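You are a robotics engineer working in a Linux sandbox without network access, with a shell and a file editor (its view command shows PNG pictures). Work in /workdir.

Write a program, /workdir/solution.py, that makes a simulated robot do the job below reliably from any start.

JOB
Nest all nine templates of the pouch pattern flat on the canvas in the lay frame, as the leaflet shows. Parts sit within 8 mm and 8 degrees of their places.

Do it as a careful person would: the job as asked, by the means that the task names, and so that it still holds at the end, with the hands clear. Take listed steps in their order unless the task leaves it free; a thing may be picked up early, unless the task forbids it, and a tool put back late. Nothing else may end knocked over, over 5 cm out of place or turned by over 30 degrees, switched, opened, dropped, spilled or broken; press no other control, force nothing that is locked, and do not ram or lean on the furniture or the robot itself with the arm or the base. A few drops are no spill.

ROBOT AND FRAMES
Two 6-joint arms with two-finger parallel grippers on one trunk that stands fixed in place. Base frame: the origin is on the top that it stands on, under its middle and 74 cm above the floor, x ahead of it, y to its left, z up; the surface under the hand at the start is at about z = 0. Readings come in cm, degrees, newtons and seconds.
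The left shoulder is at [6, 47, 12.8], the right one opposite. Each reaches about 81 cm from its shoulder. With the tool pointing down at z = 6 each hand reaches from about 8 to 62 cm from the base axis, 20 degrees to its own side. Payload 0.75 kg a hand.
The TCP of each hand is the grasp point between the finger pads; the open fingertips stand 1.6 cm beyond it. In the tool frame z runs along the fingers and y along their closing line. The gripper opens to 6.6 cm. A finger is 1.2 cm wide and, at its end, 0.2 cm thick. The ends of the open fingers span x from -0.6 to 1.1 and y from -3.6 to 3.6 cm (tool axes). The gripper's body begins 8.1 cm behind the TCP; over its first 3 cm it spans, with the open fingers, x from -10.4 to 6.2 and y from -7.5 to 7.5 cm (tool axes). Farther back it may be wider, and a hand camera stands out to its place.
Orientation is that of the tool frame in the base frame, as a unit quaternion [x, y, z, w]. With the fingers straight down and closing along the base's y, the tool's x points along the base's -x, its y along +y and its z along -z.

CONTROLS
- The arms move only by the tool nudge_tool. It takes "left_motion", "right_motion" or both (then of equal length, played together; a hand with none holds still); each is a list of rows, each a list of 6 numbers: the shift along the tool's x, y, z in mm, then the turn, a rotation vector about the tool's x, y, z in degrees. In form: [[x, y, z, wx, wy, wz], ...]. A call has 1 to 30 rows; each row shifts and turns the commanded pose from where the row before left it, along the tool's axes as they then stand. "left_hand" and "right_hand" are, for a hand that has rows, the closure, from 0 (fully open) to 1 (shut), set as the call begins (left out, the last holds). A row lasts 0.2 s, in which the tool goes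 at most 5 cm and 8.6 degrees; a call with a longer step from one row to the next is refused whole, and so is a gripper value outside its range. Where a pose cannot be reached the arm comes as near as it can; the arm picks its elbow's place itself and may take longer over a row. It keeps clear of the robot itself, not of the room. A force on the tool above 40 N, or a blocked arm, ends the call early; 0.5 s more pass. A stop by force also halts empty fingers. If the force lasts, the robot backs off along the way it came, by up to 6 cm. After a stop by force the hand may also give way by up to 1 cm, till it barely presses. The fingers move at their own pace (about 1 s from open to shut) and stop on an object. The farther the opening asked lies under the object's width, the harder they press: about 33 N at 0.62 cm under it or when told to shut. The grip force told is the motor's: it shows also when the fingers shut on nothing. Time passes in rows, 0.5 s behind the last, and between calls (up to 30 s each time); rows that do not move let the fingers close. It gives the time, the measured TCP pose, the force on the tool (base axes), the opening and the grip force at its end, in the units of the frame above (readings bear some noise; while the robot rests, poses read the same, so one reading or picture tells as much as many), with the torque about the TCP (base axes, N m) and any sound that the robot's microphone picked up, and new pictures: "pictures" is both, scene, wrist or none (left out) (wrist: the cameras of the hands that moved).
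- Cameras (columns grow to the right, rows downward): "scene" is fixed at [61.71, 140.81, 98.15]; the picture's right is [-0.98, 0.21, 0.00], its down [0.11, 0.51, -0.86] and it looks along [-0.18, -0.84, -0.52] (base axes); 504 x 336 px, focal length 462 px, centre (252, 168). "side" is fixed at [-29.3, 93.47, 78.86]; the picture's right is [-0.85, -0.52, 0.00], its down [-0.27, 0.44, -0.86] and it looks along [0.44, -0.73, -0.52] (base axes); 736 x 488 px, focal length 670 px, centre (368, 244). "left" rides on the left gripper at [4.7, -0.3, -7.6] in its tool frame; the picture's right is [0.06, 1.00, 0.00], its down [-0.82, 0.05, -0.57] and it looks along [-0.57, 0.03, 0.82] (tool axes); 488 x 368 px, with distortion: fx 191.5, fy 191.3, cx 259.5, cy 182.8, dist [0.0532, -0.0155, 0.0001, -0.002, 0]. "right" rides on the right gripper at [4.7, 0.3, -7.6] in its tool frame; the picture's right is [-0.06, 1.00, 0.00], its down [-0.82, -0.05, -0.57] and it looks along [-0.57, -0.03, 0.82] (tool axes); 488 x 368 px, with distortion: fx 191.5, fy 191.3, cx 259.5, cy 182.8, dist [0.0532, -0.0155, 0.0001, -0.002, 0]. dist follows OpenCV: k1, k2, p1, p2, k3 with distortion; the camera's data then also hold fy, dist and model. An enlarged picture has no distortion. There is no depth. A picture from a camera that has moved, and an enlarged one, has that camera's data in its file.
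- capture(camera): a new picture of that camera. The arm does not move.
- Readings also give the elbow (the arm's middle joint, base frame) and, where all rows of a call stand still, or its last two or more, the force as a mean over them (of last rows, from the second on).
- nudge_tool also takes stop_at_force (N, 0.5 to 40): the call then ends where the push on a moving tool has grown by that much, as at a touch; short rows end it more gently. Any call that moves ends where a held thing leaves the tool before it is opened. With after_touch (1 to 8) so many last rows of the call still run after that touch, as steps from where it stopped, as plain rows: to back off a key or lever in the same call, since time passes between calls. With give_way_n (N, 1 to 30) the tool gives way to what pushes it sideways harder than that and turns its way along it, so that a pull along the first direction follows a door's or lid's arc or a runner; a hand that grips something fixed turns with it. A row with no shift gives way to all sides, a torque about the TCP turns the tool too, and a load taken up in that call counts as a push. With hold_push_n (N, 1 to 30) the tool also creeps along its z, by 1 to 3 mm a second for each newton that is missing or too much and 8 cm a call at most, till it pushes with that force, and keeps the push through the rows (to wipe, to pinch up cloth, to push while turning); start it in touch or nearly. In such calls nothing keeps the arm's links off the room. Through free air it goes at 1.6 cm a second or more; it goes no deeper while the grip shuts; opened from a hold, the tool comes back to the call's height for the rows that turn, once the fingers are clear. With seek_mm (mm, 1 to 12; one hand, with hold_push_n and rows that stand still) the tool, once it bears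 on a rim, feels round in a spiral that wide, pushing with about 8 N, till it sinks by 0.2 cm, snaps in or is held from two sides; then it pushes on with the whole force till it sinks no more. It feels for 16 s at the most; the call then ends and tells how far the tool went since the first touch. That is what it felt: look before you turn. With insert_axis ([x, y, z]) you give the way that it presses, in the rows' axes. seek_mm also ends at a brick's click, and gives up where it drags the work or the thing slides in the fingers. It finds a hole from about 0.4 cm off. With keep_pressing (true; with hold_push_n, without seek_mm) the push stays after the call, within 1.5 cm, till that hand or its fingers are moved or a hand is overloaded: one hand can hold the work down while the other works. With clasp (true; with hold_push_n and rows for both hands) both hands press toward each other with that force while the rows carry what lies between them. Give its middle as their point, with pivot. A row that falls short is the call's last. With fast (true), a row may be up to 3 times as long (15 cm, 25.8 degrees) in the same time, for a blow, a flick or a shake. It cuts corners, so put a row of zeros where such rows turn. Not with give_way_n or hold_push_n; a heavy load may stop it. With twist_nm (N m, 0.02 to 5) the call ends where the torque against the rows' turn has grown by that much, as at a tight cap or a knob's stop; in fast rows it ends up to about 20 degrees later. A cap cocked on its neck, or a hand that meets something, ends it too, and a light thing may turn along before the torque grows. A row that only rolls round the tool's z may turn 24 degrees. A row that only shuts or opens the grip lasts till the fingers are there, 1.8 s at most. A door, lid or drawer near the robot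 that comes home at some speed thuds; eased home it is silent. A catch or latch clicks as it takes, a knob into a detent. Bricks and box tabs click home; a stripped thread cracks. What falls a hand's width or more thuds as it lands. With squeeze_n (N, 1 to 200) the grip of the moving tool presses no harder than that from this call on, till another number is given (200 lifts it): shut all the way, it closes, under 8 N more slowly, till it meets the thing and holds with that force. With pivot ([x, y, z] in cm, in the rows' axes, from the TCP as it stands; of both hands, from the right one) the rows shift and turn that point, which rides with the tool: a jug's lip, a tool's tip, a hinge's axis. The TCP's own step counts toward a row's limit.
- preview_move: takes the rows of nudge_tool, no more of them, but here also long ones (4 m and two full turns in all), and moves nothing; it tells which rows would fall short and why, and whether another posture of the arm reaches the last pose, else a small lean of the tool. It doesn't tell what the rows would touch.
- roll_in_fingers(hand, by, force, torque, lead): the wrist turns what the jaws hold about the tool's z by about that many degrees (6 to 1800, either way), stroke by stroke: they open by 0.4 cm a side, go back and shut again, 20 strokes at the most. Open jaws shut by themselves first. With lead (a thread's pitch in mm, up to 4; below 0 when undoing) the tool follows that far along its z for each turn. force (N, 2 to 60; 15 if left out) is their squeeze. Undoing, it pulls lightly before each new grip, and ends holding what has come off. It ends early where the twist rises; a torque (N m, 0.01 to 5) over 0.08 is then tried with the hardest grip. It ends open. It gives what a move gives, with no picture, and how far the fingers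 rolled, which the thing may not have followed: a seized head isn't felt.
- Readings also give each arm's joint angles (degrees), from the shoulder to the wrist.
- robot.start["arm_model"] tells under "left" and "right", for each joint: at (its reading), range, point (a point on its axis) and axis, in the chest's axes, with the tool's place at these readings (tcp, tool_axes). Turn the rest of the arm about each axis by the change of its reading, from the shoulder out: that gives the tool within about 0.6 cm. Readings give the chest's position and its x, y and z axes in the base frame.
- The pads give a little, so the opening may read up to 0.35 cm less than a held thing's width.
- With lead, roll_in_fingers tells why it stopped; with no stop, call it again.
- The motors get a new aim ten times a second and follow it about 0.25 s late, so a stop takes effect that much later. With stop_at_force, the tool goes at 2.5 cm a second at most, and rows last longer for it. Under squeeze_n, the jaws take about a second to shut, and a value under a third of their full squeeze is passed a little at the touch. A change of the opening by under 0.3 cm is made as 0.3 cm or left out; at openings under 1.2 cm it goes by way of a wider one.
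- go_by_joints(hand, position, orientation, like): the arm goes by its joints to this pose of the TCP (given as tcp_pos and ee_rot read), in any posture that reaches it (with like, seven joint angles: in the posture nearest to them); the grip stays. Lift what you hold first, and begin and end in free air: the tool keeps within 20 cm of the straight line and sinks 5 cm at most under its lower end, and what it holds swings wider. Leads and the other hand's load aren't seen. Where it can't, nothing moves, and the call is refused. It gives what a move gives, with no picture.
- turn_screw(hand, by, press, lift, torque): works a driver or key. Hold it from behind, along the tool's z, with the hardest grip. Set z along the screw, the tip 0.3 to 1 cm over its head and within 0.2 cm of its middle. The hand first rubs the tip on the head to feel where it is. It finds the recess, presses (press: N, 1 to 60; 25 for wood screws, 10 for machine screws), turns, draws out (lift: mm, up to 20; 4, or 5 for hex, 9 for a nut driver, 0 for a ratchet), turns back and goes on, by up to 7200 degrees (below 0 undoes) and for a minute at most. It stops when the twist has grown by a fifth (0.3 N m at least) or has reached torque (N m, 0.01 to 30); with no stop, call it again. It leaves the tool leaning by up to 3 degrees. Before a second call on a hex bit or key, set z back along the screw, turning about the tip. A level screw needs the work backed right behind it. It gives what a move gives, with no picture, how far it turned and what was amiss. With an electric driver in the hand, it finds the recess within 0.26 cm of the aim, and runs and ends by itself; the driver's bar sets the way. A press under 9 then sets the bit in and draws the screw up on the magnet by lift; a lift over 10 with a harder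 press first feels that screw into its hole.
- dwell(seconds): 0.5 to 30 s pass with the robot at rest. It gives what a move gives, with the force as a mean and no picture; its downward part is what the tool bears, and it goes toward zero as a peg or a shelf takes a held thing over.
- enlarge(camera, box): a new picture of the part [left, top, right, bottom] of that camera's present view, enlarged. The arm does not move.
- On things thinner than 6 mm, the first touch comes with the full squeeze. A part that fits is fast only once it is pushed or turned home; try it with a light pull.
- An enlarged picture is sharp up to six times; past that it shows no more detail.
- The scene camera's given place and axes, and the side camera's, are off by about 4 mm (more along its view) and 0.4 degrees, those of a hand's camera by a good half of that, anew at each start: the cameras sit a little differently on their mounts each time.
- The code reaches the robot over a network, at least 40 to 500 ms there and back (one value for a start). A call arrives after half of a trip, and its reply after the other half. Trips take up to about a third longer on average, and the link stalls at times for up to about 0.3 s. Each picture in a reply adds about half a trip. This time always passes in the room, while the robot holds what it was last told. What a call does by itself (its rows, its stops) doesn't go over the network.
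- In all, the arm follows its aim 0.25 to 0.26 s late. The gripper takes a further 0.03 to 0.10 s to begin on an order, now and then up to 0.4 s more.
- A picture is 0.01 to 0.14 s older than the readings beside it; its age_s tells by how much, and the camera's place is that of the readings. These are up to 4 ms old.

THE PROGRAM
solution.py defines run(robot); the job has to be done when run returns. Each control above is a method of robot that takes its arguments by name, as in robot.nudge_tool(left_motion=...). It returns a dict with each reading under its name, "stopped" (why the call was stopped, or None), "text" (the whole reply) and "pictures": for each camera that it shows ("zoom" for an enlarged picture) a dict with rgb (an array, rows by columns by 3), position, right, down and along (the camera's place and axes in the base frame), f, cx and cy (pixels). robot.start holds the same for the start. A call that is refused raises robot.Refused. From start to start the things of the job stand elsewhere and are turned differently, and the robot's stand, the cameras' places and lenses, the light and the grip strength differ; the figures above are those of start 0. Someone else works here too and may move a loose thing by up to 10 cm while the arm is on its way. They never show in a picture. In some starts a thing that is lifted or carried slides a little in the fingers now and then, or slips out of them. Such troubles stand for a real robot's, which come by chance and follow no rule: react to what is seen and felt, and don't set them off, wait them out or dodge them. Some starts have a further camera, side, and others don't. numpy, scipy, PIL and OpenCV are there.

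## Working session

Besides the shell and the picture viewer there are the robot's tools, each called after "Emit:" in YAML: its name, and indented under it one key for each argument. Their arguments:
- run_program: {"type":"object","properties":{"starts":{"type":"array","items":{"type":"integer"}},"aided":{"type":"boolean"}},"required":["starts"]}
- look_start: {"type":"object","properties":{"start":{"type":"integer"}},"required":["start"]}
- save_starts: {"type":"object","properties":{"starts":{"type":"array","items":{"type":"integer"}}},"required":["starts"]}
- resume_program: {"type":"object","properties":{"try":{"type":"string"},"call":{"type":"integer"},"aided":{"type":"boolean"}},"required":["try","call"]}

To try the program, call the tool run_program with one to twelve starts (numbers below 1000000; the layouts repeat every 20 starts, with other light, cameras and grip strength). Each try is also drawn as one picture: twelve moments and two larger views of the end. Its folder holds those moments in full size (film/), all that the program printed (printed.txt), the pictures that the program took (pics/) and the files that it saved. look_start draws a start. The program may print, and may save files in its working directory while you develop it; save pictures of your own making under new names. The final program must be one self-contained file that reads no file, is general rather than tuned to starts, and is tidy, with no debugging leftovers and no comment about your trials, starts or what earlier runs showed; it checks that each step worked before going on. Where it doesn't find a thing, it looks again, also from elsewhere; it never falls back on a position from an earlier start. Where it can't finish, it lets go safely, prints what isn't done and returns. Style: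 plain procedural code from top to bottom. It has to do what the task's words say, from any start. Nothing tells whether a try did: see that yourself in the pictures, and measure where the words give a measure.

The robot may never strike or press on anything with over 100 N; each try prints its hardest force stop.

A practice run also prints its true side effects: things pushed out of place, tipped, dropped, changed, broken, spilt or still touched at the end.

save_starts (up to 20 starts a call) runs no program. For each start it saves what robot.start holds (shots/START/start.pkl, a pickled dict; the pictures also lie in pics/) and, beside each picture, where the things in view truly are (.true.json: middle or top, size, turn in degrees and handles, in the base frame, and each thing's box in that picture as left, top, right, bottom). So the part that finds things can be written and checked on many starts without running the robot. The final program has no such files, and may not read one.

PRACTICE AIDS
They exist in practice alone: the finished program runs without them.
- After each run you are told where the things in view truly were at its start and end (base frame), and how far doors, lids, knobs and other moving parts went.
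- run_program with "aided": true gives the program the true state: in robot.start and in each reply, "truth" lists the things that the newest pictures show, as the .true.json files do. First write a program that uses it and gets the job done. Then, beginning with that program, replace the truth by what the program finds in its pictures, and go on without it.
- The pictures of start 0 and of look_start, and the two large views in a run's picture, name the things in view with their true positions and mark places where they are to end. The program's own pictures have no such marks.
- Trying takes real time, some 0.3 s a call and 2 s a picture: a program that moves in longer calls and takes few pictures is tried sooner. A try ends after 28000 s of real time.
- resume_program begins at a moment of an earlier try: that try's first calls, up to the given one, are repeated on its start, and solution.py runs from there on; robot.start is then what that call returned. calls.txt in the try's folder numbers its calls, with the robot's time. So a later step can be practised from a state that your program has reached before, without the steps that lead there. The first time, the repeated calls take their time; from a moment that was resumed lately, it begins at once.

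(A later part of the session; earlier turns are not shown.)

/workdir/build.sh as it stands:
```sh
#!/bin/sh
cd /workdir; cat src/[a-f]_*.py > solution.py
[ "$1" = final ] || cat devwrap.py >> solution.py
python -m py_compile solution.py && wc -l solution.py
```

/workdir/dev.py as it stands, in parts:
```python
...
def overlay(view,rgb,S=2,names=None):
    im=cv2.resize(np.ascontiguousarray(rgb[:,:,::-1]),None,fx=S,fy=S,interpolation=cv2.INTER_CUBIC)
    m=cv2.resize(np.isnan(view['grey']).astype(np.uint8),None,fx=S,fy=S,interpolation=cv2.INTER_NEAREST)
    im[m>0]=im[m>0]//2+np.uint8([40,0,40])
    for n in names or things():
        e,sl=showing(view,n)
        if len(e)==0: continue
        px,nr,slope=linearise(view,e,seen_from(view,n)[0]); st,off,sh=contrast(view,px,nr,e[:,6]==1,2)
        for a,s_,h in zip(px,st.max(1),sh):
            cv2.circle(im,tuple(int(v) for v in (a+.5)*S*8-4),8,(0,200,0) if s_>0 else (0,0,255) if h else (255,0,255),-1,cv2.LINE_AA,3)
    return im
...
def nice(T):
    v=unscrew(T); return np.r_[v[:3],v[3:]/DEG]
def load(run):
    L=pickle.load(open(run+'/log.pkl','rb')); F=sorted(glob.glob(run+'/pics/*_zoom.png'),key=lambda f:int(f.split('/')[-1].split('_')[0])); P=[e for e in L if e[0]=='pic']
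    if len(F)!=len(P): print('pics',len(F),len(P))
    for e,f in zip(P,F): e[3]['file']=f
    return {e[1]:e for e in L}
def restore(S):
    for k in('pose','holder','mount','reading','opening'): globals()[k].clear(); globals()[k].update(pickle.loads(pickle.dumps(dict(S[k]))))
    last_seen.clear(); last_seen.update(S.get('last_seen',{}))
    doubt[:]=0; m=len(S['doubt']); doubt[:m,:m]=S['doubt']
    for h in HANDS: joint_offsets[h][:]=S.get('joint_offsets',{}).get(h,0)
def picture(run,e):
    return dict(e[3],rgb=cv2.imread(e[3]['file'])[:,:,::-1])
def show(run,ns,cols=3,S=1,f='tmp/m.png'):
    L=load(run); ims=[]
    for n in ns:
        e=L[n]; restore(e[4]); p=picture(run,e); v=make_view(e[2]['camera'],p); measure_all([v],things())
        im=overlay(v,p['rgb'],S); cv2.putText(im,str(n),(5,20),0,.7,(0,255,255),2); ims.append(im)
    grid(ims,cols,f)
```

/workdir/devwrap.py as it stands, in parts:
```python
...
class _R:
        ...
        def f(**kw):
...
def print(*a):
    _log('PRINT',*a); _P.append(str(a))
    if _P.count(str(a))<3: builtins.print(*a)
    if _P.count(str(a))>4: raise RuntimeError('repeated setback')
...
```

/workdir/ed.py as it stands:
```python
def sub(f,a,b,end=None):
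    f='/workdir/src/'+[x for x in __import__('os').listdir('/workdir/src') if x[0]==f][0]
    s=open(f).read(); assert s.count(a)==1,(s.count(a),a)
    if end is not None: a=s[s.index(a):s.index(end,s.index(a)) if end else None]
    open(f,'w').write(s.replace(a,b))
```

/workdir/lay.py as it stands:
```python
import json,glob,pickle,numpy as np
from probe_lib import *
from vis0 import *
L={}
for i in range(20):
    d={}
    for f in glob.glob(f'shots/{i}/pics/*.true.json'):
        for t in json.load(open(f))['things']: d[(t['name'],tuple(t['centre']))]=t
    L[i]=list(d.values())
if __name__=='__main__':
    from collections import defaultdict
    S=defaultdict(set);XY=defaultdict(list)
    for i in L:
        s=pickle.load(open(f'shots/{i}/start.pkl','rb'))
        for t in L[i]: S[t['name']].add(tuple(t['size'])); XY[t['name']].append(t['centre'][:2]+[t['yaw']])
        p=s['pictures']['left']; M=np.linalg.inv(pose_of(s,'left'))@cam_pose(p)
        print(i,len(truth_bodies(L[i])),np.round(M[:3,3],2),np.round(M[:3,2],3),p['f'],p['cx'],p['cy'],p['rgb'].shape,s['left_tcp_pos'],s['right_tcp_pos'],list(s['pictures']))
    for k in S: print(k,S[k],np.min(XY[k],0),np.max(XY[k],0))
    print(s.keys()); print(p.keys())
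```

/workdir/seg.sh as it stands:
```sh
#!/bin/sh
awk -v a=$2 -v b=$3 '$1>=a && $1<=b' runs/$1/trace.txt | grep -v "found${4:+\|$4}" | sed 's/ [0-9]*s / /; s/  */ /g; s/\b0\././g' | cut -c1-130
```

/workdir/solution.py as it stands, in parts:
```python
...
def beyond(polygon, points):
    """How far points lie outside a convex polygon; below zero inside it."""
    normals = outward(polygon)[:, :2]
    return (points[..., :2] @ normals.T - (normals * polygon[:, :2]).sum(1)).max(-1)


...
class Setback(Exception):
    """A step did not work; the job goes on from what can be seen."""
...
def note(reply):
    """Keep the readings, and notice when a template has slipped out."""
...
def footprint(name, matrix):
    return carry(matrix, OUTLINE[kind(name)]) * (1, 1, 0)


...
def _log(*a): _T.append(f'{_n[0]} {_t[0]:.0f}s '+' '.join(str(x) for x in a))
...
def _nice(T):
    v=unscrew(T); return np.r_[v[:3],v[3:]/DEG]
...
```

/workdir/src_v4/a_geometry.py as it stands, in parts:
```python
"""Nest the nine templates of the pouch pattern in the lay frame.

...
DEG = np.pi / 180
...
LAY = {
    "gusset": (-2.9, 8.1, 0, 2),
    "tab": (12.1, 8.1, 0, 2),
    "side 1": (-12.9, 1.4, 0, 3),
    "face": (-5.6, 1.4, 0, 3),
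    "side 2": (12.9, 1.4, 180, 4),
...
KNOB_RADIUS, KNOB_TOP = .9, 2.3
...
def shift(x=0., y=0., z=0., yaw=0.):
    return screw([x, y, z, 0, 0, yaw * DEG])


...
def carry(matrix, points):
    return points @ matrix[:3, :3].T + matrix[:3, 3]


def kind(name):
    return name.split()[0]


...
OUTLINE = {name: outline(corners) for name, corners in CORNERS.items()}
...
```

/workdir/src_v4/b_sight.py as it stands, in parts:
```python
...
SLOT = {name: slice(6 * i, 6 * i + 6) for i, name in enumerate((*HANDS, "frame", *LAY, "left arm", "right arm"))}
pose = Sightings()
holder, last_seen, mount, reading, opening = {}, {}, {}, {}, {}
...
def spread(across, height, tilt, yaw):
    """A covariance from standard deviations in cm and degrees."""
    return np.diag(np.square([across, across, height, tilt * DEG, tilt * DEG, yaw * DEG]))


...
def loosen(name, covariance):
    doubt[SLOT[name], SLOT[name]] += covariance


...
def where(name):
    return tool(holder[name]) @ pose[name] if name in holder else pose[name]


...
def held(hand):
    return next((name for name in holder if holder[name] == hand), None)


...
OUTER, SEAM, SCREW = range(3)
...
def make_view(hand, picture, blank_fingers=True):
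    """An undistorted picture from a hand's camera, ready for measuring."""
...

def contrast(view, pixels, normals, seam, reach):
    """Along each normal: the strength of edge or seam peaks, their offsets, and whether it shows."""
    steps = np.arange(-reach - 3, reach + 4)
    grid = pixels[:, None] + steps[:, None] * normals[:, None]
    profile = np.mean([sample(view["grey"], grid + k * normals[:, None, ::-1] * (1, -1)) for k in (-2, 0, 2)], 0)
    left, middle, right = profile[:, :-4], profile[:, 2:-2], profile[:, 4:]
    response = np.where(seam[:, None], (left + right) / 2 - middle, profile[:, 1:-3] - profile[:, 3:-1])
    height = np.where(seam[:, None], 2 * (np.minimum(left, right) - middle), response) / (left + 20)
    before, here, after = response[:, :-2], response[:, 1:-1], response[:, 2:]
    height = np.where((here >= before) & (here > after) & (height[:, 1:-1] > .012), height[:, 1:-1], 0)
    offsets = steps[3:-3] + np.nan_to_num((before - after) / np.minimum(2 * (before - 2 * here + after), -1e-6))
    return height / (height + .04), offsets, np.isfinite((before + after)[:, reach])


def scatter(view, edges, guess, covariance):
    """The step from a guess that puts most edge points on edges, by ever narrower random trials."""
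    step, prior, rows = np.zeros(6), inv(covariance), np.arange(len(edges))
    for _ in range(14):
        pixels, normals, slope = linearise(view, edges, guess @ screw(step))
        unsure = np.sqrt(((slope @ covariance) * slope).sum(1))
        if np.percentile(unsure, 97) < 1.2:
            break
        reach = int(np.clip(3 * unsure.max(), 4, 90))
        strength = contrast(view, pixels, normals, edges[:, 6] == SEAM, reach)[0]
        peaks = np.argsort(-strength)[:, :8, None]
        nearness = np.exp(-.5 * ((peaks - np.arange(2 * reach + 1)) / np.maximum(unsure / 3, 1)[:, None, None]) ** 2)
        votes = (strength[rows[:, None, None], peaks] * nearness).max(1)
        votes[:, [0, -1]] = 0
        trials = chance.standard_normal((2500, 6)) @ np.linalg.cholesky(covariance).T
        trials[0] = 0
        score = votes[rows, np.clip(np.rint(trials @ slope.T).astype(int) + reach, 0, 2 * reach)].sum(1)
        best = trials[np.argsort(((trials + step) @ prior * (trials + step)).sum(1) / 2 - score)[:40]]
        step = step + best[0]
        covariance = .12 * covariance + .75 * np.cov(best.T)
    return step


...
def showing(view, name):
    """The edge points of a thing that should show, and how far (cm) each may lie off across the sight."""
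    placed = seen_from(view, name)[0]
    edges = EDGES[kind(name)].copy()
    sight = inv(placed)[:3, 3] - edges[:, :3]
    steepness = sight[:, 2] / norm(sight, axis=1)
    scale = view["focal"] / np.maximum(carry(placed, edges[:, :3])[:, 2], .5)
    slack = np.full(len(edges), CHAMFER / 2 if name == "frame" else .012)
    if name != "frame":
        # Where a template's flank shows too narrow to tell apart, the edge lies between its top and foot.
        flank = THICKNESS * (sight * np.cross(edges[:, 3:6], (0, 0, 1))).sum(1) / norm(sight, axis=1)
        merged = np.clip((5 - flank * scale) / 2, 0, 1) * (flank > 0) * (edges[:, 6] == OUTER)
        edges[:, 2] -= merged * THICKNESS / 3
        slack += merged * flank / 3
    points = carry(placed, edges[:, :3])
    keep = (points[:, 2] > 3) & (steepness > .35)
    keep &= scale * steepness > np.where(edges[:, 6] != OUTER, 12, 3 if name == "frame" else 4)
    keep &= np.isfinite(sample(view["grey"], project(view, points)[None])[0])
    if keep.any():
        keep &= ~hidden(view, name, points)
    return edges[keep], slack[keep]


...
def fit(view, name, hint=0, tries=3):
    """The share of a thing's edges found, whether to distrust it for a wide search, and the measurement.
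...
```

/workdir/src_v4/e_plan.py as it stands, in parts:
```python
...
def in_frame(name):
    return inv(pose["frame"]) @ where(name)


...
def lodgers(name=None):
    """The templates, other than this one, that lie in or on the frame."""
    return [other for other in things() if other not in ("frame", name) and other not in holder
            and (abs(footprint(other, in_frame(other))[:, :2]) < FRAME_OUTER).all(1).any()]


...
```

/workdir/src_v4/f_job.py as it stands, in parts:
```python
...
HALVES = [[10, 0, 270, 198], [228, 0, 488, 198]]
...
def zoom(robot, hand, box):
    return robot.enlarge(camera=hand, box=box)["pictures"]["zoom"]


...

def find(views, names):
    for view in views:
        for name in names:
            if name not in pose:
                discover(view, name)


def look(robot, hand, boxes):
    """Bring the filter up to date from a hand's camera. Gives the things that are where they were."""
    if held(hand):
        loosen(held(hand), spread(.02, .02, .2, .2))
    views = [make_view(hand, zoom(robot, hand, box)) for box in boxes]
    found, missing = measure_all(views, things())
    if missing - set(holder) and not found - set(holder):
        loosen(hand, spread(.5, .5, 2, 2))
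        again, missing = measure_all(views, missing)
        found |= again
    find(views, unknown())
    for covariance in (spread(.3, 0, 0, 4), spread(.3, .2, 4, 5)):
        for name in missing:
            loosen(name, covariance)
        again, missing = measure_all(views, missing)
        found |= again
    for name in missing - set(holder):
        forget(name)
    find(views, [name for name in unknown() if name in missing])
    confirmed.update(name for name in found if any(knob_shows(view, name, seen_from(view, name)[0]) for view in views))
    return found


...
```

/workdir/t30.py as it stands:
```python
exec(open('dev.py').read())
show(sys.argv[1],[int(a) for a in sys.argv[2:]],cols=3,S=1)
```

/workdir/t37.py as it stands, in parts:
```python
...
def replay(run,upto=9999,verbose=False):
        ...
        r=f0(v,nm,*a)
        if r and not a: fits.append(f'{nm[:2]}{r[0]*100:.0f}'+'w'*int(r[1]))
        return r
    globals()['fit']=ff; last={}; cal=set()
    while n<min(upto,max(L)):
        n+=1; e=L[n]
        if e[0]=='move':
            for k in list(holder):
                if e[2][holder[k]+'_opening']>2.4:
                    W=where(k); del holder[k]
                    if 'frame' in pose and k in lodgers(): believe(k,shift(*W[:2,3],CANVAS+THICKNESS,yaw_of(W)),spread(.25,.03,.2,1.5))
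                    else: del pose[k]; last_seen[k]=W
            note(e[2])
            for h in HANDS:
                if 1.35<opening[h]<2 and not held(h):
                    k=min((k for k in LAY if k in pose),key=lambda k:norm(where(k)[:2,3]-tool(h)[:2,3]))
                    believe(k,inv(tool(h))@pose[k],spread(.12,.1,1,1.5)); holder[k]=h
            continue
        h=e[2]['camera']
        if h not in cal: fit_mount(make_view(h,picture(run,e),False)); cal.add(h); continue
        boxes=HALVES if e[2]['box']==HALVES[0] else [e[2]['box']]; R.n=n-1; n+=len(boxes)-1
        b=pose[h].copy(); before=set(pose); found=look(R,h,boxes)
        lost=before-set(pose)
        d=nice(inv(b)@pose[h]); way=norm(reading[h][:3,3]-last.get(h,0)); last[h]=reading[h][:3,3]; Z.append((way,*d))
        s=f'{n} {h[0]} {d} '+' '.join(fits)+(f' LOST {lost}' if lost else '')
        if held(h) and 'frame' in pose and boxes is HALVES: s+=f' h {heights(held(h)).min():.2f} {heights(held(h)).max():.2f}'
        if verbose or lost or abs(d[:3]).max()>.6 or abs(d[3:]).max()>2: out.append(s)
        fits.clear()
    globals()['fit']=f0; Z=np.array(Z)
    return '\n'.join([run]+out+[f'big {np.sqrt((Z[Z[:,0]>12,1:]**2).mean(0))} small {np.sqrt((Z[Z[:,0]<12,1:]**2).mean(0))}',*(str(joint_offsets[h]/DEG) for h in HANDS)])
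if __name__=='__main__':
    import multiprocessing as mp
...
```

```bash
cd /workdir && ./seg.sh 016_start0 15 60 'settle'; python - <<'E'
exec(open('dev.py').read())
L=load('runs/016_start0')
for n,e in L.items():
    if e[0]=='pic' and 19<n<70:
        S=e[4]; t=[x for x in (e[5] or []) if 'gusset' in x['name']] if isinstance(e[5],list) else e[5]
        W=S['reading']['left']@S['pose']['left']@S['pose']['gusset']
        print(n,nice(inv(S['pose']['gusset']))[:3],nice(W)[:3],round(S['opening']['left'],2),t and {k:t[0][k] for k in('centre','tilt','foot_top_z')})
E
```

```text
16 look l d [-.02 -.01 -.01 .03 -.01 -.01] gu100
18 look l d [-.02 . -.02 .01 .02 .05] gu98
19 held 1.62
19 LOWER gusset 
23 look l d [ .25 -.05 -.12 -.73 .4 .05] gu100 fr99w
24 PRINT DROP gusset [34.51 -7.58 2.55]
26 LOWER gusset 
29 look l d [ .07 .11 -.44 -.3 .43 -.12] gu97 fr100
33 look l d [ .04 .03 .05 -.41 -.98 -.03] gu85 gu100 fr96w fr100 gu86
33 bring z1.00 off .29 [ .03 .12 -.2 .22 -.65 -.23] gap .81 h .66 .94
39 look l d [ .02 . -. -.02 -.05 -.03] gu100 gu100 fr92 fr100 fr94
39 bring z0.12 off .45 [-.11 .17 .53 .25 -.38 -.32] gap .74 h .56 .73
43 look l d [-. .01 -.01 .04 .17 .04] gu100 gu100 fr99 fr100
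43 bring z1.00 off .17 [-. .12 .06 .3 -.1 .18] gap .82 h 1.03 1.09
49 look l d [ .01 -.01 -. .01 -.01 . ] gu100 gu100 fr95 fr98
49 bring z0.12 off .45 [-.04 .02 .5 .19 -.55 -.64] gap .83 h .50 .74
52 look l d [-.02 .01 . .05 .1 -.06] gu100 gu97 fr96 fr100
52 bring z1.00 off .17 [-.16 .04 .07 .35 -.01 -.12] gap .84 h 1.06 1.09
58 look l d [-. -.01 -. -.02 -.04 .01] gu100 gu100 fr96 fr100
58 bring z0.12 off .46 [-.13 .02 .49 .35 -.57 -.44] gap .86 h .48 .74
23 [-0.03 -0.52  2.13] [34.52 -7.64  7.47] 1.62 {'centre': [34.6, -7.8, 8.4], 'tilt': 1, 'foot_top_z': [6.9, 10.0]}
29 [-0.02 -0.51  2.12] [34.77 -7.38  7.72] 1.61 {'centre': [34.9, -7.4, 7.9], 'tilt': 0, 'foot_top_z': [6.5, 9.3]}
32 [-0.23 -0.47  2.38] [34.63 -7.85  2.58] 1.61 {'centre': [35.0, -8.0, 2.6], 'tilt': 0, 'foot_top_z': [1.2, 3.9]}
33 [-0.23 -0.47  2.38] [34.63 -7.85  2.58] 1.61 {'centre': [35.0, -8.0, 2.6], 'tilt': 0, 'foot_top_z': [1.2, 4.0]}
38 [-0.19 -0.44  2.49] [34.69 -7.95  2.35] 1.62 {'centre': [35.1, -8.0, 2.5], 'tilt': 0, 'foot_top_z': [1.2, 3.9]}
39 [-0.19 -0.44  2.49] [34.69 -7.95  2.35] 1.62 {'centre': [35.1, -8.0, 2.5], 'tilt': 0, 'foot_top_z': [1.2, 3.9]}
42 [-0.1  -0.43  2.56] [34.62 -7.88  2.71] 1.62 {'centre': [35.0, -8.0, 3.0], 'tilt': 1, 'foot_top_z': [1.5, 4.4]}
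43 [-0.1  -0.43  2.56] [34.62 -7.88  2.71] 1.62 {'centre': [35.0, -8.0, 3.0], 'tilt': 1, 'foot_top_z': [1.5, 4.4]}
48 [-0.06 -0.43  2.59] [34.7  -7.8   2.25] 1.64 {'centre': [35.0, -7.9, 2.6], 'tilt': 0, 'foot_top_z': [1.2, 3.9]}
49 [-0.06 -0.43  2.59] [34.7  -7.8   2.25] 1.64 {'centre': [35.0, -7.9, 2.6], 'tilt': 0, 'foot_top_z': [1.2, 3.9]}
51 [-0.04 -0.42  2.58] [34.81 -7.83  2.71] 1.64 {'centre': [35.1, -7.9, 3.0], 'tilt': 1, 'foot_top_z': [1.5, 4.5]}
52 [-0.04 -0.42  2.58] [34.81 -7.83  2.71] 1.64 {'centre': [35.1, -7.9, 3.0], 'tilt': 1, 'foot_top_z': [1.5, 4.5]}
57 [-0.02 -0.42  2.57] [34.8  -7.81  2.25] 1.64 {'centre': [35.1, -7.9, 2.5], 'tilt': 0, 'foot_top_z': [1.2, 3.9]}
58 [-0.02 -0.42  2.57] [34.8  -7.81  2.25] 1.64 {'centre': [35.1, -7.9, 2.5], 'tilt': 0, 'foot_top_z': [1.2, 3.9]}
60 [ 0.   -0.43  2.57] [34.75 -7.75  2.77] 1.64 {'centre': [35.0, -7.8, 3.1], 'tilt': 1, 'foot_top_z': [1.5, 4.6]}
61 [ 0.   -0.43  2.57] [34.75 -7.75  2.77] 1.64 {'centre': [35.0, -7.8, 3.1], 'tilt': 1, 'foot_top_z': [1.5, 4.6]}
66 [ 0.01 -0.43  2.57] [34.82 -7.91  2.23] 1.65 {'centre': [35.1, -8.0, 2.5], 'tilt': 0, 'foot_top_z': [1.2, 3.9]}
67 [ 0.01 -0.43  2.57] [34.82 -7.91  2.23] 1.65 {'centre': [35.1, -8.0, 2.5], 'tilt': 0, 'foot_top_z': [1.2, 3.9]}
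69 [ 0.03 -0.41  2.55] [34.55 -7.76  2.54] 1.64 {'centre': [34.9, -7.8, 2.9], 'tilt': 1, 'foot_top_z': [1.2, 4.5]}
```

```bash
cd /workdir && python - <<'E'
exec(open('dev.py').read())
run='runs/016_start0'; L=load(run)
show(run,[23,29,38,39,57,58],3,1)
for n in (23,29,32,33,38,39,57,58):
    e=L[n]; restore(e[4]); v=make_view('left',picture(run,e))
    print(n,'hand',nice(pose['left']),'read z',reading['left'][2,3].round(2),'sd',np.sqrt(np.diag(doubt)[SLOT['left']])[:3],np.sqrt(np.diag(doubt)[SLOT['gusset']])[:3])
    for k in('gusset','frame'):
        r=fit(v,k)
        if r:
            J,W,p,N=r[2]; C=inv(W+inv(spread(1,1,3,3))); s=C@p; print('   ',k,round(r[0],2),np.r_[s[:3],s[3:]/DEG],np.sqrt(np.diag(C))[:3])
E
```

```text
23 hand [-0.21  0.09 -0.05  0.22 -0.48  3.84] read z 9.64 sd [0.4  0.45 0.35] [0.13 0.13 0.11]
    gusset 1.0 [-0.05 -0.01  0.03  0.25 -0.14  0.01] [0.28 0.01 0.13]
    frame 0.99 [-0.05 -0.3  -0.54 -0.11  1.14  0.26] [0.22 0.06 0.5 ]
29 hand [ 0.04  0.07 -0.16 -0.52 -0.11  3.88] read z 9.67 sd [0.26 0.37 0.28] [0.12 0.06 0.1 ]
    gusset 0.97 [ 0.51 -0.01 -0.53  0.81 -0.03  0.22] [0.12 0.01 0.1 ]
    frame 1.0 [-0.24  0.12 -0.52 -0.42  0.63  0.08] [0.07 0.04 0.39]
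32 hand [ 0.1   0.18 -0.61 -0.84  0.31  3.75] read z 4.35 sd [0.25 0.36 0.17] [0.08 0.03 0.07]
    gusset 1.0 [-0.18  0.01 -0.26  1.02 -0.14 -0.01] [0.09 0.01 0.08]
    frame 0.96 [-0.2   0.1  -0.89  0.96  2.73  0.69] [0.26 0.07 0.35]
33 hand [ 0.1   0.18 -0.61 -0.84  0.31  3.75] read z 4.35 sd [0.25 0.36 0.17] [0.08 0.03 0.07]
    gusset 0.85 [ 0.02  0.01 -0.3   0.9  -0.61 -0.02] [0.13 0.01 0.11]
    frame 1.0 [-0.13 -0.08  0.09  0.19 -1.38 -0.18] [0.14 0.11 0.7 ]
38 hand [ 0.14  0.21 -0.56 -1.21 -0.68  3.72] read z 4.27 sd [0.22 0.35 0.12] [0.05 0.02 0.03]
    gusset 1.0 [-0.13 -0.03 -0.11 -0.53 -0.84 -0.51] [0.09 0.01 0.08]
    frame 0.92 [-0.16  0.12 -0.72 -0.15  2.15  0.43] [0.22 0.06 0.35]
39 hand [ 0.14  0.21 -0.56 -1.21 -0.68  3.72] read z 4.27 sd [0.22 0.35 0.12] [0.05 0.02 0.03]
    gusset 1.0 [-0.21 -0.03 -0.09 -0.27 -1.09 -0.51] [0.09 0.01 0.08]
    frame 1.0 [-0.1  -0.05  0.01  0.03 -1.92 -0.4 ] [0.14 0.1  0.69]
57 hand [ 0.15  0.22 -0.57 -1.13 -0.48  3.69] read z 4.24 sd [0.22 0.35 0.11] [0.04 0.02 0.03]
    gusset 1.0 [-0.    0.    0.   -0.21 -0.74 -0.48] [0.08 0.01 0.08]
    frame 0.96 [-0.16  0.15 -0.66 -0.21  1.89  0.44] [0.22 0.07 0.35]
58 hand [ 0.15  0.22 -0.57 -1.13 -0.48  3.69] read z 4.24 sd [0.22 0.35 0.11] [0.04 0.02 0.03]
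    gusset 1.0 [ 0.24 -0.   -0.04  0.13  0.27 -0.46] [0.26 0.01 0.09]
    frame 1.0 [-0.07 -0.02  0.04  0.09 -1.83 -0.39] [0.13 0.11 0.69]
```

View /workdir/tmp/m.png

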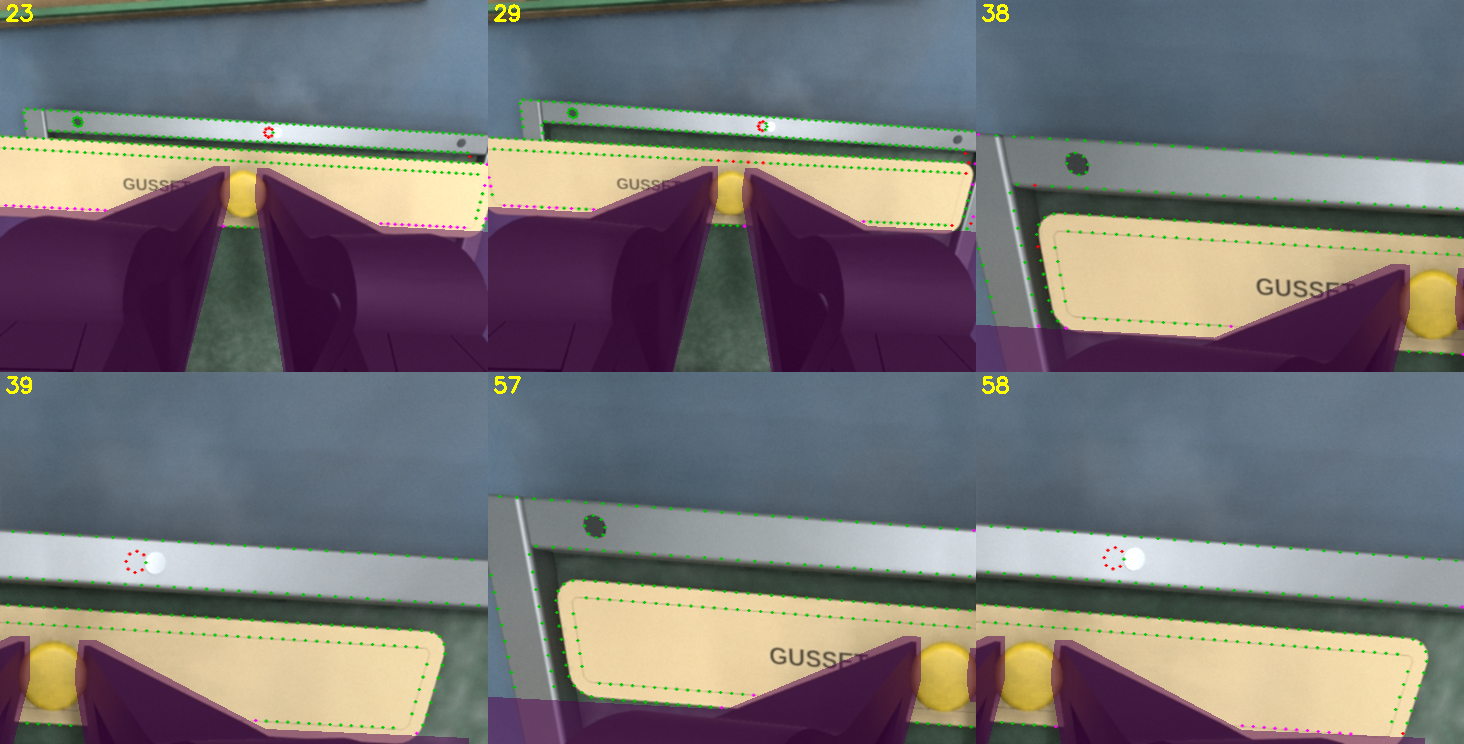

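```bash
cd /workdir && cat > t43.py <<'E'
# replay aided runs; error of the held template relative to the frame against the truth
exec(open('t37.py').read().split("if __name__")[0].replace("if 'frame' in pose and k in lodgers():","if 'frame' in pose and k in lodgers() and W[2,3]<4:").replace("        fits.clear()\n","        fits.clear()\n        if held(h) and boxes is HALVES and 'frame' in pose: ERR.append(err(L[n],held(h),n))\n"))
ERR=[]; FR=[None]
def err(e,name,n):
    T=e[5] or []; f=[x for x in T if x['name']=='lay frame']; t=[x for x in T if x['name'].startswith(kind(name))]
    if f: FR[0]=f[0]
    if not t or not FR[0]: return (n,name,np.full(3,np.nan))
    o=OUTLINE[kind(name)]; c=np.r_[(o.max(0)+o.min(0))[:2]/2,.95]; est=carry(where(name),c[None])[0]-pose['frame'][:3,3]
    t=min(t,key=lambda t:norm(t['centre'][:2]-where(name)[:2,3])); F=shift(*FR[0]['centre'][:2],1.8,FR[0]['yaw'])
    est=carry(in_frame(name),c[None])[0]; tr=carry(inv(F),np.array([t['centre']]))[0]
    if tr[:2]@est[:2]<0: tr=tr*(-1,-1,1)
    return (n,name,est-tr)
def one(a):
    ERR.clear(); s=replay(*a); return s,list(ERR)
if __name__=='__main__':
    import multiprocessing as mp
    A=[('runs/'+a.split(':')[0],*map(int,a.split(':')[1:])) for a in sys.argv[1:]]; al=[]
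    with mp.Pool(2) as p:
        for a,(s,E) in zip(A,p.map(one,A,1)):
            print(a[0][5:],'|'.join(l[:90] for l in s.split('\n') if 'LOST' in l)); al+=E
            print('  ',' '.join(f'{k[:2]}{k[-1] if k[-1] in "12" else ""}:{np.nanmean([e[2][2] for e in E if e[1]==k]):.2f}' for k in LAY if any(e[1]==k for e in E)))
    for k in LAY:
        X=np.array([e[2] for e in al if e[1]==k])
        if len(X): print(k,len(X),'mean',np.nanmean(X,0),'rms',np.sqrt(np.nanmean(X**2,0)),'max',np.nanmax(abs(X),0))
E
time python t43.py 016_start{0,1,2,3,4,5,8,10}:130
```

```text
016_start0 
   so:-0.30
016_start1 
   gu:-0.02 ta:-0.06 si1:-0.06
016_start2 
   gu:0.01 ta:-0.08 si1:-0.06
016_start3 
   gu:0.01 ta:0.02
016_start4 
   gu:0.02 ta:-0.04 si1:0.05
016_start5 24 l [ 0.03 -0.01 -0.    0.09  0.07 -0.22] fr92w fl0w po100w fa100 fr92 fl0 fl0w fl0w fl0w
   gu:0.03 ta:-0.10 si1:-0.10
016_start8 
   gu:0.05 ta:0.03 si1:0.05
016_start10 
   gu:0.08 bo:0.23
gusset 24 mean [ 0.02 -0.01  0.02] rms [0.07 0.05 0.05] max [0.14 0.13 0.1 ]
tab 19 mean [ 0.01 -0.02 -0.04] rms [0.06 0.07 0.07] max [0.11 0.12 0.14]
side 1 14 mean [-0.04  0.01 -0.02] rms [0.08 0.12 0.06] max [0.17 0.24 0.1 ]
body 7 mean [ 0.11 -0.22  0.23] rms [0.12 0.34 0.38] max [0.2  0.82 0.78]
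sole 16 mean [-1.8  -0.28 -0.3 ] rms [1.98 0.36 0.4 ] max [3.33 0.68 0.8 ]
real	2m7.524s
user	3m32.646s
sys	0m26.332s
```

```bash
cd /workdir && python - <<'E'
s=open('t37.py').read()
s=s.replace("if e[2][holder[k]+'_opening']>2.4:","if e[2][holder[k]+'_opening']>2.4 and L.get(n+1,(0,0,{}))[2].get(holder[k]+'_opening',9)>2.4:")
open('t37.py','w').write(s)
E
python t43.py 016_start0:105 016_start10:130
cat > e43.py <<'E'
exec(open('ed.py').read())
sub('b','def contrast(view, pixels, normals, seam, reach):','def contrast(view, pixels, normals, sorts, reach):')
sub('b','''    response = np.where(seam[:, None], (left + right) / 2 - middle, profile[:, 1:-3] - profile[:, 3:-1])
    height = np.where(seam[:, None], 2 *''','''    fall, sorts = profile[:, 1:-3] - profile[:, 3:-1], sorts[:, None]
    # A screw's head may be darker than its rail or shine brighter.
    response = np.select([sorts == SEAM, sorts == SCREW], [(left + right) / 2 - middle, abs(fall)], fall)
    height = np.where(sorts == SEAM, 2 *''')
sub('b','contrast(view, pixels, normals, edges[:, 6] == SEAM, reach)','contrast(view, pixels, normals, edges[:, 6], reach)')
sub('b','contrast(view, pixels, normals, seam, reach)\n','contrast(view, pixels, normals, edges[:, 6], reach)\n')
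sub('b','np.where(edges[:, 6] != OUTER, 12, 3 if name == "frame" else 4)','np.choose(edges[:, 6].astype(int), [3 if name == "frame" else 4, 12, 8])')
s=open('dev.py').read().replace("e[:,6]==1,2)","e[:,6],2)"); open('dev.py','w').write(s)
E
python e43.py;  python t43.py 016_start0:105 016_start10:130
```

```text
016_start0 
   gu:0.68
016_start10 
   gu:0.08 ta:0.68
gusset 19 mean [ 0.38 -0.14  0.58] rms [0.4  0.14 0.62] max [0.51 0.19 0.8 ]
tab 7 mean [ 0.04 -0.07  0.68] rms [0.05 0.07 0.69] max [0.07 0.1  0.77]
016_start0 
   gu:0.06
016_start10 
   gu:0.07 ta:0.69
gusset 19 mean [-0.   -0.05  0.06] rms [0.05 0.06 0.08] max [0.09 0.1  0.17]
tab 7 mean [ 0.04 -0.07  0.69] rms [0.05 0.07 0.69] max [0.08 0.1  0.78]
```

```bash
cd /workdir && ./seg.sh 016_start10 74 135 'settle'; python t37.py 016_start10:112:1 | tail -14 | cut -c1-150; python t30.py runs/016_start10 79 85 88 89 94 95
```

```text
75 look r d [ .03 . .04 . -.09 .08] ta100 si1100
76 held 1.58
76 LOWER tab 
79 look r d [-.34 -.21 .06 -.08 .44 -.13] fr100w gu100 bo100 ta83 ta83
80 PRINT DROP tab [ 48.28 -11.09 2.68]
82 LOWER tab 
85 look r d [-.01 .02 -. . .15 -.06] fr100 gu100 bo100 ta71 ta71
91 look r d [-.01 -.02 -.01 -.06 .1 .05] gu100w fr81 fr93 bo100 ta76 ta100 fr90 ta86
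91 bring z1.00 off .13 [-.11 .04 -.03 -.25 .54 -.31] gap .13 h .94 1.00
97 look r d [-.01 .05 -.01 . -. .11] gu100 fr64 fr93 bo100 ta86 ta100 fr66 ta86
97 bring z0.12 off .40 [-.12 .05 .5 .07 .76 -.41] gap .12 h .58 .66
100 look r d [ .07 -.04 .02 .01 .17 -.07] gu100 fr80 fr93 bo100 ta67 ta100 fr93 ta70
100 bring z1.00 off .05 [ .01 .05 -. -.04 .4 .07] gap .24 h .98 1.02
106 look r d [-.04 . -.01 -.04 -.05 .02] gu100 fr88 fr95 bo100 ta70 ta100 fr91 ta70
106 bring z0.12 off .25 [-.02 -.04 .33 .11 .43 .02] gap .22 h .43 .47
111 look r d [-.02 .01 .01 -.09 -.02 .01] gu100 fr88 fr98 bo100 ta70 ta100 fr86 ta70
111 bring z1.00 off .06 [-.01 .03 -.07 -.21 .07 -.14] gap .23 h .92 .94
117 look r d [-. .02 -.03 .06 .02 .05] gu100 fr83 fr98 bo100 ta100 ta100 fr65
117 bring z0.12 off .10 [ .01 .06 -.05 .31 -1.39 .36] gap .24 h -.01 .14
117 SLIDE tab
121 look r d [ .01 -.02 . . -. -.05] gu100 fr100 fr98 bo100 ta100 ta100
121 bring z0.06 off .08 [ .01 -.07 -.02 -.33 -.62 -.24] gap .16 h .00 .07
123 search [47.74 -8.59 15. ]
126 look r d [ .22 -.07 -.09 -.06 -1.09 -.06] fr100w gu100 bo100 ta100
126 LAID tab [ .06 -.06 -.01 -.03 -.05 -.62]
126 PICK right side 1 pitch 8 head 10
129 look r d [-.03 -.15 .02 -.78 .45 -.04] si1100w bo100 so100
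131 look r d [-.04 .05 .05 .14 .03 .18] si1100 bo100 so100
65 l [-0.03  0.04  0.03  1.02  0.45  0.3 ] fr100w
68 r [-0.18  0.21 -0.01  0.48 -0.11  0.37] si100w ta100 si100 bo100 so100
71 r [ 0.    0.    0.03  0.15  0.07 -0.08] ta100 si100 so100
75 r [ 0.03  0.    0.04  0.   -0.09  0.08] ta100 si100
79 r [-0.33 -0.22  0.07 -0.04  0.44 -0.14] fr100w gu100 bo100 ta83 ta83
85 r [-0.01  0.02 -0.   -0.    0.15 -0.06] fr100 gu100 bo100 ta15 ta15 ta71 ta71
91 r [-0.01 -0.03 -0.01 -0.13  0.13  0.05] gu100w fr88 fr93 bo100 ta82 ta100 fr88 ta82 h 1.04 1.15
97 r [-0.02  0.05  0.   -0.04  0.01  0.1 ] gu100 fr66 fr95 bo100 ta77 ta100 fr61 ta77 h 0.68 0.83
100 r [ 0.07 -0.04  0.01  0.02  0.2  -0.06] gu100 fr81 fr93 bo100 ta70 ta100 fr93 ta67 h 1.15 1.23
106 r [-0.04  0.01 -0.01  0.03 -0.04  0.01] gu100 fr67 fr95 bo100 ta70 ta100 fr64 ta70 h 0.64 0.71
111 r [-0.02  0.    0.02 -0.14 -0.02  0.02] gu100 fr86 fr98 bo100 ta70 ta100 fr84 ta67 h 1.14 1.16
big [0.28 0.15 0.08 1.04 1.09 0.7 ] small [0.08 0.05 0.04 0.34 0.26 0.56]
[-0.08  0.66 -0.85  0.83  2.39  0.  ]
[-0.3   0.12  0.24  1.81 -0.32  0.  ]Traceback (most recent call last):
  File "/workdir/t30.py", line 2, in <module>
    show(sys.argv[1],[int(a) for a in sys.argv[2:]],cols=3,S=1)
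    ~~~~^^^^^^^^^^^^^^^^^^^^^^^^^^^^^^^^^^^^^^^^^^^^^^^^^^^^^^^
  File "<string>", line 50, in show
IndexError: tuple index out of range
```

```bash
cd /workdir && cat > e44.py <<'E'
exec(open('ed.py').read())
sub('f','''    if held(hand):
        loosen(held(hand), spread(.02, .02, .2, .2))
    views = [make_view(hand, zoom(robot, hand, box)) for box in boxes]
''','''    views = [make_view(hand, zoom(robot, hand, box)) for box in boxes]
    if held(hand):
        allow_for_slide(views, held(hand))
''')
sub('f','''def find(views, names):''','''def agreement(views, name):
    results = [fit(view, name) for view in views]
    return np.mean([result[0] for result in results if result] or [0])


def allow_for_slide(views, name):
    """A held template may creep in the fingers; one that fits much better elsewhere has slid."""
    loosen(name, spread(.04, .06, .3, .3))
    before, slid = agreement(views, name), spread(.4, .5, 5, 8)
    if before < .93:
        loosen(name, slid)
        if agreement(views, name) < before + .06:
            loosen(name, -slid)


def find(views, names):''')
E
(time python t43.py 016_start0:105 016_start10:130 016_start{1,2,3,4} | tail -9 > tmp/a.txt; python e44.py; python t43.py 016_start0:105 016_start10:130 016_start{1,2,3,4} > tmp/b.txt ) 2>&1 | grep real; cat tmp/a.txt tmp/b.txt
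```

```text
real	2m7.251s
gusset 37 mean [-0.   -0.02  0.05] rms [0.05 0.05 0.1 ] max [0.1 0.1 0.3]
tab 20 mean [ 0.02 -0.03  0.2 ] rms [0.05 0.08 0.41] max [0.09 0.12 0.78]
side 1 19 mean [ 0.01 -0.01 -0.03] rms [0.08 0.1  0.07] max [0.18 0.17 0.13]
face 14 mean [ 0.02 -0.    0.01] rms [0.05 0.06 0.04] max [0.13 0.12 0.1 ]
side 2 12 mean [ 0.01  0.02 -0.02] rms [0.04 0.07 0.04] max [0.07 0.12 0.07]
body 12 mean [ 0.02 -0.02 -0.02] rms [0.06 0.05 0.04] max [0.11 0.1  0.08]
pocket 13 mean [0.01 0.   0.02] rms [0.07 0.06 0.05] max [0.11 0.13 0.11]
sole 20 mean [ 0.03 -0.   -0.01] rms [0.1  0.04 0.04] max [0.21 0.08 0.1 ]
flap 15 mean [0.01 0.02 0.02] rms [0.09 0.1  0.06] max [0.12 0.16 0.1 ]
016_start0 
   gu:0.05
016_start10 
   gu:0.07 ta:-0.21
016_start1 234 l [ 0.  0.  0.  0.  0. -0.] bo0 bo0 bo0w bo0w bo0w bo0w bo0w bo0w LOST {'body'}
   gu:-0.04 ta:-0.07 si1:-0.08 fa:-0.00 si2:-0.02 bo:-0.01 po:0.02 so:-0.02 fl:-0.00
016_start2 
   gu:0.12 ta:-0.07 si1:-0.05 fa:0.00 si2:-0.01 bo:-0.05 po:0.04 so:-0.02 fl:0.10
016_start3 
   gu:0.01 ta:-0.00 si1:-0.02 fa:0.04 si2:-0.02 bo:0.00 po:-0.00 so:0.01 fl:-0.04
016_start4 
   gu:0.51 ta:-0.04 si1:0.03 fa:-0.01 si2:-0.05 bo:-0.04 po:0.00 so:-0.06 fl:0.02
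gusset 37 mean [-0.01 -0.01  0.12] rms [0.08 0.09 0.3 ] max [0.2  0.27 1.17]
tab 20 mean [ 0.02  0.01 -0.11] rms [0.05 0.07 0.14] max [0.09 0.12 0.25]
side 1 19 mean [ 0.01 -0.01 -0.03] rms [0.08 0.1  0.07] max [0.18 0.17 0.13]
face 14 mean [0.02 0.   0.01] rms [0.05 0.05 0.04] max [0.13 0.11 0.1 ]
side 2 12 mean [ 0.02  0.02 -0.03] rms [0.04 0.07 0.04] max [0.07 0.12 0.08]
body 12 mean [ 0.02 -0.02 -0.02] rms [0.06 0.05 0.04] max [0.11 0.1  0.09]
pocket 13 mean [0.01 0.   0.01] rms [0.06 0.06 0.04] max [0.11 0.13 0.09]
sole 20 mean [ 0.03  0.   -0.02] rms [0.1  0.04 0.04] max [0.21 0.08 0.1 ]
flap 15 mean [0.01 0.02 0.02] rms [0.08 0.1  0.06] max [0.12 0.16 0.1 ]
```

```bash
cd /workdir && python t37.py 016_start4:60:1 016_start2:55:1 | cut -c1-170; ./seg.sh 016_start4 28 60 'settle\|look'
```

```text
runs/016_start4
5 l [-0.01 -0.03  0.07  1.62  0.08  0.08] 
8 r [-0.03  0.02 -0.07 -0.28 -3.68 -0.49] 
10 l [ 0.11  0.05 -0.04 -0.78  1.59  0.11] 
12 l [-0.07 -0.03  0.06  0.17  0.16  0.59] fr100w fa100w fl100 po100
15 r [ 0.42  0.15  0.02 -1.65  0.47 -1.63] fr100w bo100w so100
18 l [ 0.01  0.03  0.09 -0.07 -0.22  0.  ] gu100w fl100 fa100
20 l [-0.04  0.04 -0.04  0.04 -0.04 -0.02] gu100 fl100
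23 l [-0.   -0.02 -0.   -0.05  0.03  0.07] gu100 fl95
27 l [ 0.08  0.13 -0.09  0.39  0.42 -0.11] gu83 gu97 fr100w gu97
32 l [-0.01 -0.04  0.02 -0.33 -0.06 -0.02] gu93 gu96 gu96 gu100 fr95w fr96 h 0.69 2.17
36 l [-0.01 -0.03  0.   -0.06  0.02  0.16] gu89 gu94 gu100 gu100 gu100 gu100 fr65 fr97 fr62 h 0.04 0.13
39 l [ 0.01  0.   -0.01 -0.04  0.03 -0.02] gu99 gu100 gu100 gu100 fr69 fr88 fr69 fr88 h 0.05 0.17
43 l [ 0.11 -0.06  0.12  0.25 -0.05 -0.02] fr100
47 r [-0.32 -0.12 -0.46  1.52  2.46  0.77] fr100w gu100
50 r [ 0.05  0.01 -0.08  0.07  0.05 -0.  ] gu100w fr100
55 r [ 0.02 -0.01 -0.01 -0.12 -0.03 -0.04] gu100 fr98
60 r [ 0.34  0.18  0.04 -1.1  -0.97 -0.51] gu100 fr99w gu100
big [0.17 0.09 0.17 0.89 1.61 0.4 ] small [0.15 0.06 0.03 0.6  0.17 0.58]
[-0.05 -0.08  0.34  0.7   1.18  0.  ]
[-1.51 -0.15  0.43  3.63 -0.05  0.  ]
runs/016_start2
5 l [-0.02  0.02 -0.01 -1.89 -1.6  -0.23] 
8 r [ 0.01  0.   -0.07  2.3  -0.53 -0.02] 
10 l [-0.08 -0.15 -0.12  2.81 -1.59  0.13] 
12 l [-0.06  0.03 -0.01 -0.07  0.25  2.77] fr100w fa100w fl100 po100
15 r [-0.22 -0.36  0.19 -0.14  1.17 -0.25] fr100w bo100w si100 ta100 si100
18 l [ 0.05 -0.04  0.22 -0.18 -0.41  0.05] gu100w fl100 fr92 fa100 fr91
20 l [-0.   -0.07 -0.05  0.07 -0.03 -0.08] gu100 fl100
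25 l [-0.06  0.   -0.02 -0.03  0.02  0.  ] gu100
30 l [-0.35  0.04 -0.07 -0.11  0.57  0.06] gu94 fr100w gu94
33 l [-0.03  0.04 -0.   -0.16 -0.02 -0.01] gu89 gu96 gu98 gu97 gu96 gu89 fr98w fr98 gu89 h 0.93 0.95
39 l [ 0.   -0.04 -0.02 -0.1  -0.04 -0.03] gu100 gu100 gu100 gu100 fr98 fr92 fr92 h 0.08 0.13
42 l [ 0.02  0.01  0.03  0.14  0.03 -0.1 ] gu100 gu100 gu100 gu99 fr97 fr100 h 0.09 0.12
47 l [ 0.15  0.13  0.    0.24 -0.31  0.07] fr96w
50 r [-0.05 -0.05 -0.08 -0.22 -0.02 -0.82] si100w ta100 si100 bo97 so100
52 r [-0.05  0.08  0.01  0.16 -0.05 -0.16] ta100 si100 so100
big [0.14 0.08 0.1  1.45 0.87 1.02] small [0.09 0.14 0.08 0.12 0.44 0.12]
[ 0.36 -0.52  0.44 -1.95 -1.71  0.  ]
[ 0.57  0.    0.36 -1.38 -1.65  0.  ]
32 bring z1.00 off .14 [ .07 -.06 -.08 -.09 .28 -.06] gap 2.23 h .86 .98
36 bring z0.12 off .15 [-.07 .05 -.09 .02 .3 .08] gap 2.34 h -.04 .09
36 SLIDE gusset
39 bring z0.06 off .13 [ .03 .07 -.05 .06 .31 .13] gap 2.34 h -.06 .08
41 search [33.15 3.55 15. ]
43 LAID gusset [-.01 .11 . -.01 .01 .03]
43 PICK right gusset pitch -15 head -80
56 held 1.65
56 LOWER gusset 
```

```bash
cd /workdir && cat > e45.py <<'E'
exec(open('ed.py').read())
sub('f','def agreement(','''def agreement(views, name):
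    results = [fit(view, name) for view in views]
    return min((result[0] for result in results if result), default=0)


def allow_for_slide(views, name):
    """A held template may creep in the fingers; one that fits much better elsewhere has slid between them."""
    loosen(name, spread(.03, .05, .2, .2))
    before, closing = agreement(views, name), pose[name][1, :3]
    if before < .85:
        sideways = np.cross((0, 0, 1), closing)
        ways = np.array([(*.4 * sideways, 0, 0, 0), (0, 0, .5, 0, 0, 0), (0, 0, 0, 0, 0, 8 * DEG),
                         np.r_[KNOB_TOP * sideways, closing] * 5 * DEG])
        loosen(name, ways.T @ ways)
        if agreement(views, name) < before + .15:
            loosen(name, -ways.T @ ways)


''','def find(views')
E
python e45.py; python t43.py 016_start0:105 016_start10:130 016_start{1,2,3,4,5,8}:200
```

```text
016_start0 
   gu:0.06
016_start10 
   gu:0.07 ta:-0.24
016_start1 
   gu:-0.05 ta:-0.09 si1:-0.07 fa:-0.01 si2:-0.02
016_start2 
   gu:0.01 ta:-0.07 si1:-0.06 fa:0.00
016_start3 
   gu:0.01 ta:-0.00 si1:-0.06
016_start4 
   gu:0.03 ta:-0.04 si1:0.02 fa:-0.01
016_start5 24 l [ 0.02  0.   -0.01  0.1   0.07 -0.33] fr92w fl0w po100w fa100 fr92 fl0 fl0w fl0w fl0w
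   gu:-0.01 ta:-0.05 si1:-0.09 fa:0.14
016_start8 
   gu:-0.01 ta:0.05 si1:0.04 fa:-0.05
gusset 43 mean [ 0.01 -0.02  0.03] rms [0.05 0.05 0.06] max [0.12 0.12 0.12]
tab 26 mean [ 0.01  0.   -0.09] rms [0.05 0.07 0.14] max [0.11 0.12 0.27]
side 1 25 mean [-0.02  0.02 -0.03] rms [0.08 0.1  0.07] max [0.19 0.18 0.14]
face 16 mean [-0.    0.06  0.01] rms [0.04 0.1  0.07] max [0.06 0.21 0.15]
side 2 3 mean [ 0.02  0.08 -0.02] rms [0.04 0.09 0.04] max [0.07 0.11 0.04]
```

```bash
cd /workdir && cat > devdrop2.py <<'E'

# ---- development: forced drops onto knobs, and a frame that is elsewhere than believed
_send=send; _D={'n':0,'rng':None,'seen':set(),'fr':None}
def send(robot,hand,poses,closure=None):
    import sys
    if _D['rng'] is None:
        _D['rng']=np.random.default_rng(int(abs(sum(robot.start['left_joint angles'])*1000+robot.start['right_tcp_pos'][0]*100))+_SEED); _D['fr']=_D['rng'].integers(1,_FR)
    g=_D['rng']; name=held(hand); callers=[sys._getframe(i).f_code.co_name for i in range(1,4)]
    across=name and 'travel' in callers and norm(poses[-1][:2,3]-reading[hand][:2,3])>8
    if across and _D['n']<_MAXD and name not in _D['seen']:
        ks=[k for k,P in enumerate(poses) if k and any(beyond(footprint(name,P@pose[hand]@pose[name]),pose[o][:3,3])<0 for o in LAY if o!=name and o in pose)]
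        if ks and g.random()<_PA:
            _D['n']+=1; _D['seen'].add(name); k=g.choice(ks)
            _send(robot,hand,poses[:k+1],closure)
            _log('PRINT DROP',name,_nice(where(name))[:3])
            robot.nudge_tool(**{hand+'_motion':[[0]*6]*3,hand+'_hand':.6})
            note(robot.nudge_tool(**{hand+'_motion':[[0]*6]*6,hand+'_hand':1}))
            raise Setback(f'forced drop of {name}')
    _send(robot,hand,poses,closure)
_grip=grip
def grip(robot,hand,name):
    _grip(robot,hand,name); g=_D['rng']
    if len(moves)+1==_D['fr'] and 'frame' in pose:
        a=g.uniform(0,6.3); r=g.uniform(2,7); c=pose['frame'][:2,3]; M=shift(*(c+[-abs(r*np.cos(a)),r*np.sin(a)]),0,g.uniform(-12,12))@shift(*-c)
        for n in lodgers()+['frame']: pose[n]=M@pose[n]
        _log('PRINT FRAME SHIFT',round(r,1))
E
./build.sh && (cat devdrop2.py; echo "_SEED=1;_MAXD=3;_PA=.6;_FR=14") >> solution.py; mkdir -p src_v5; cp src/*.py src_v5
```

```text
1489 solution.py
```

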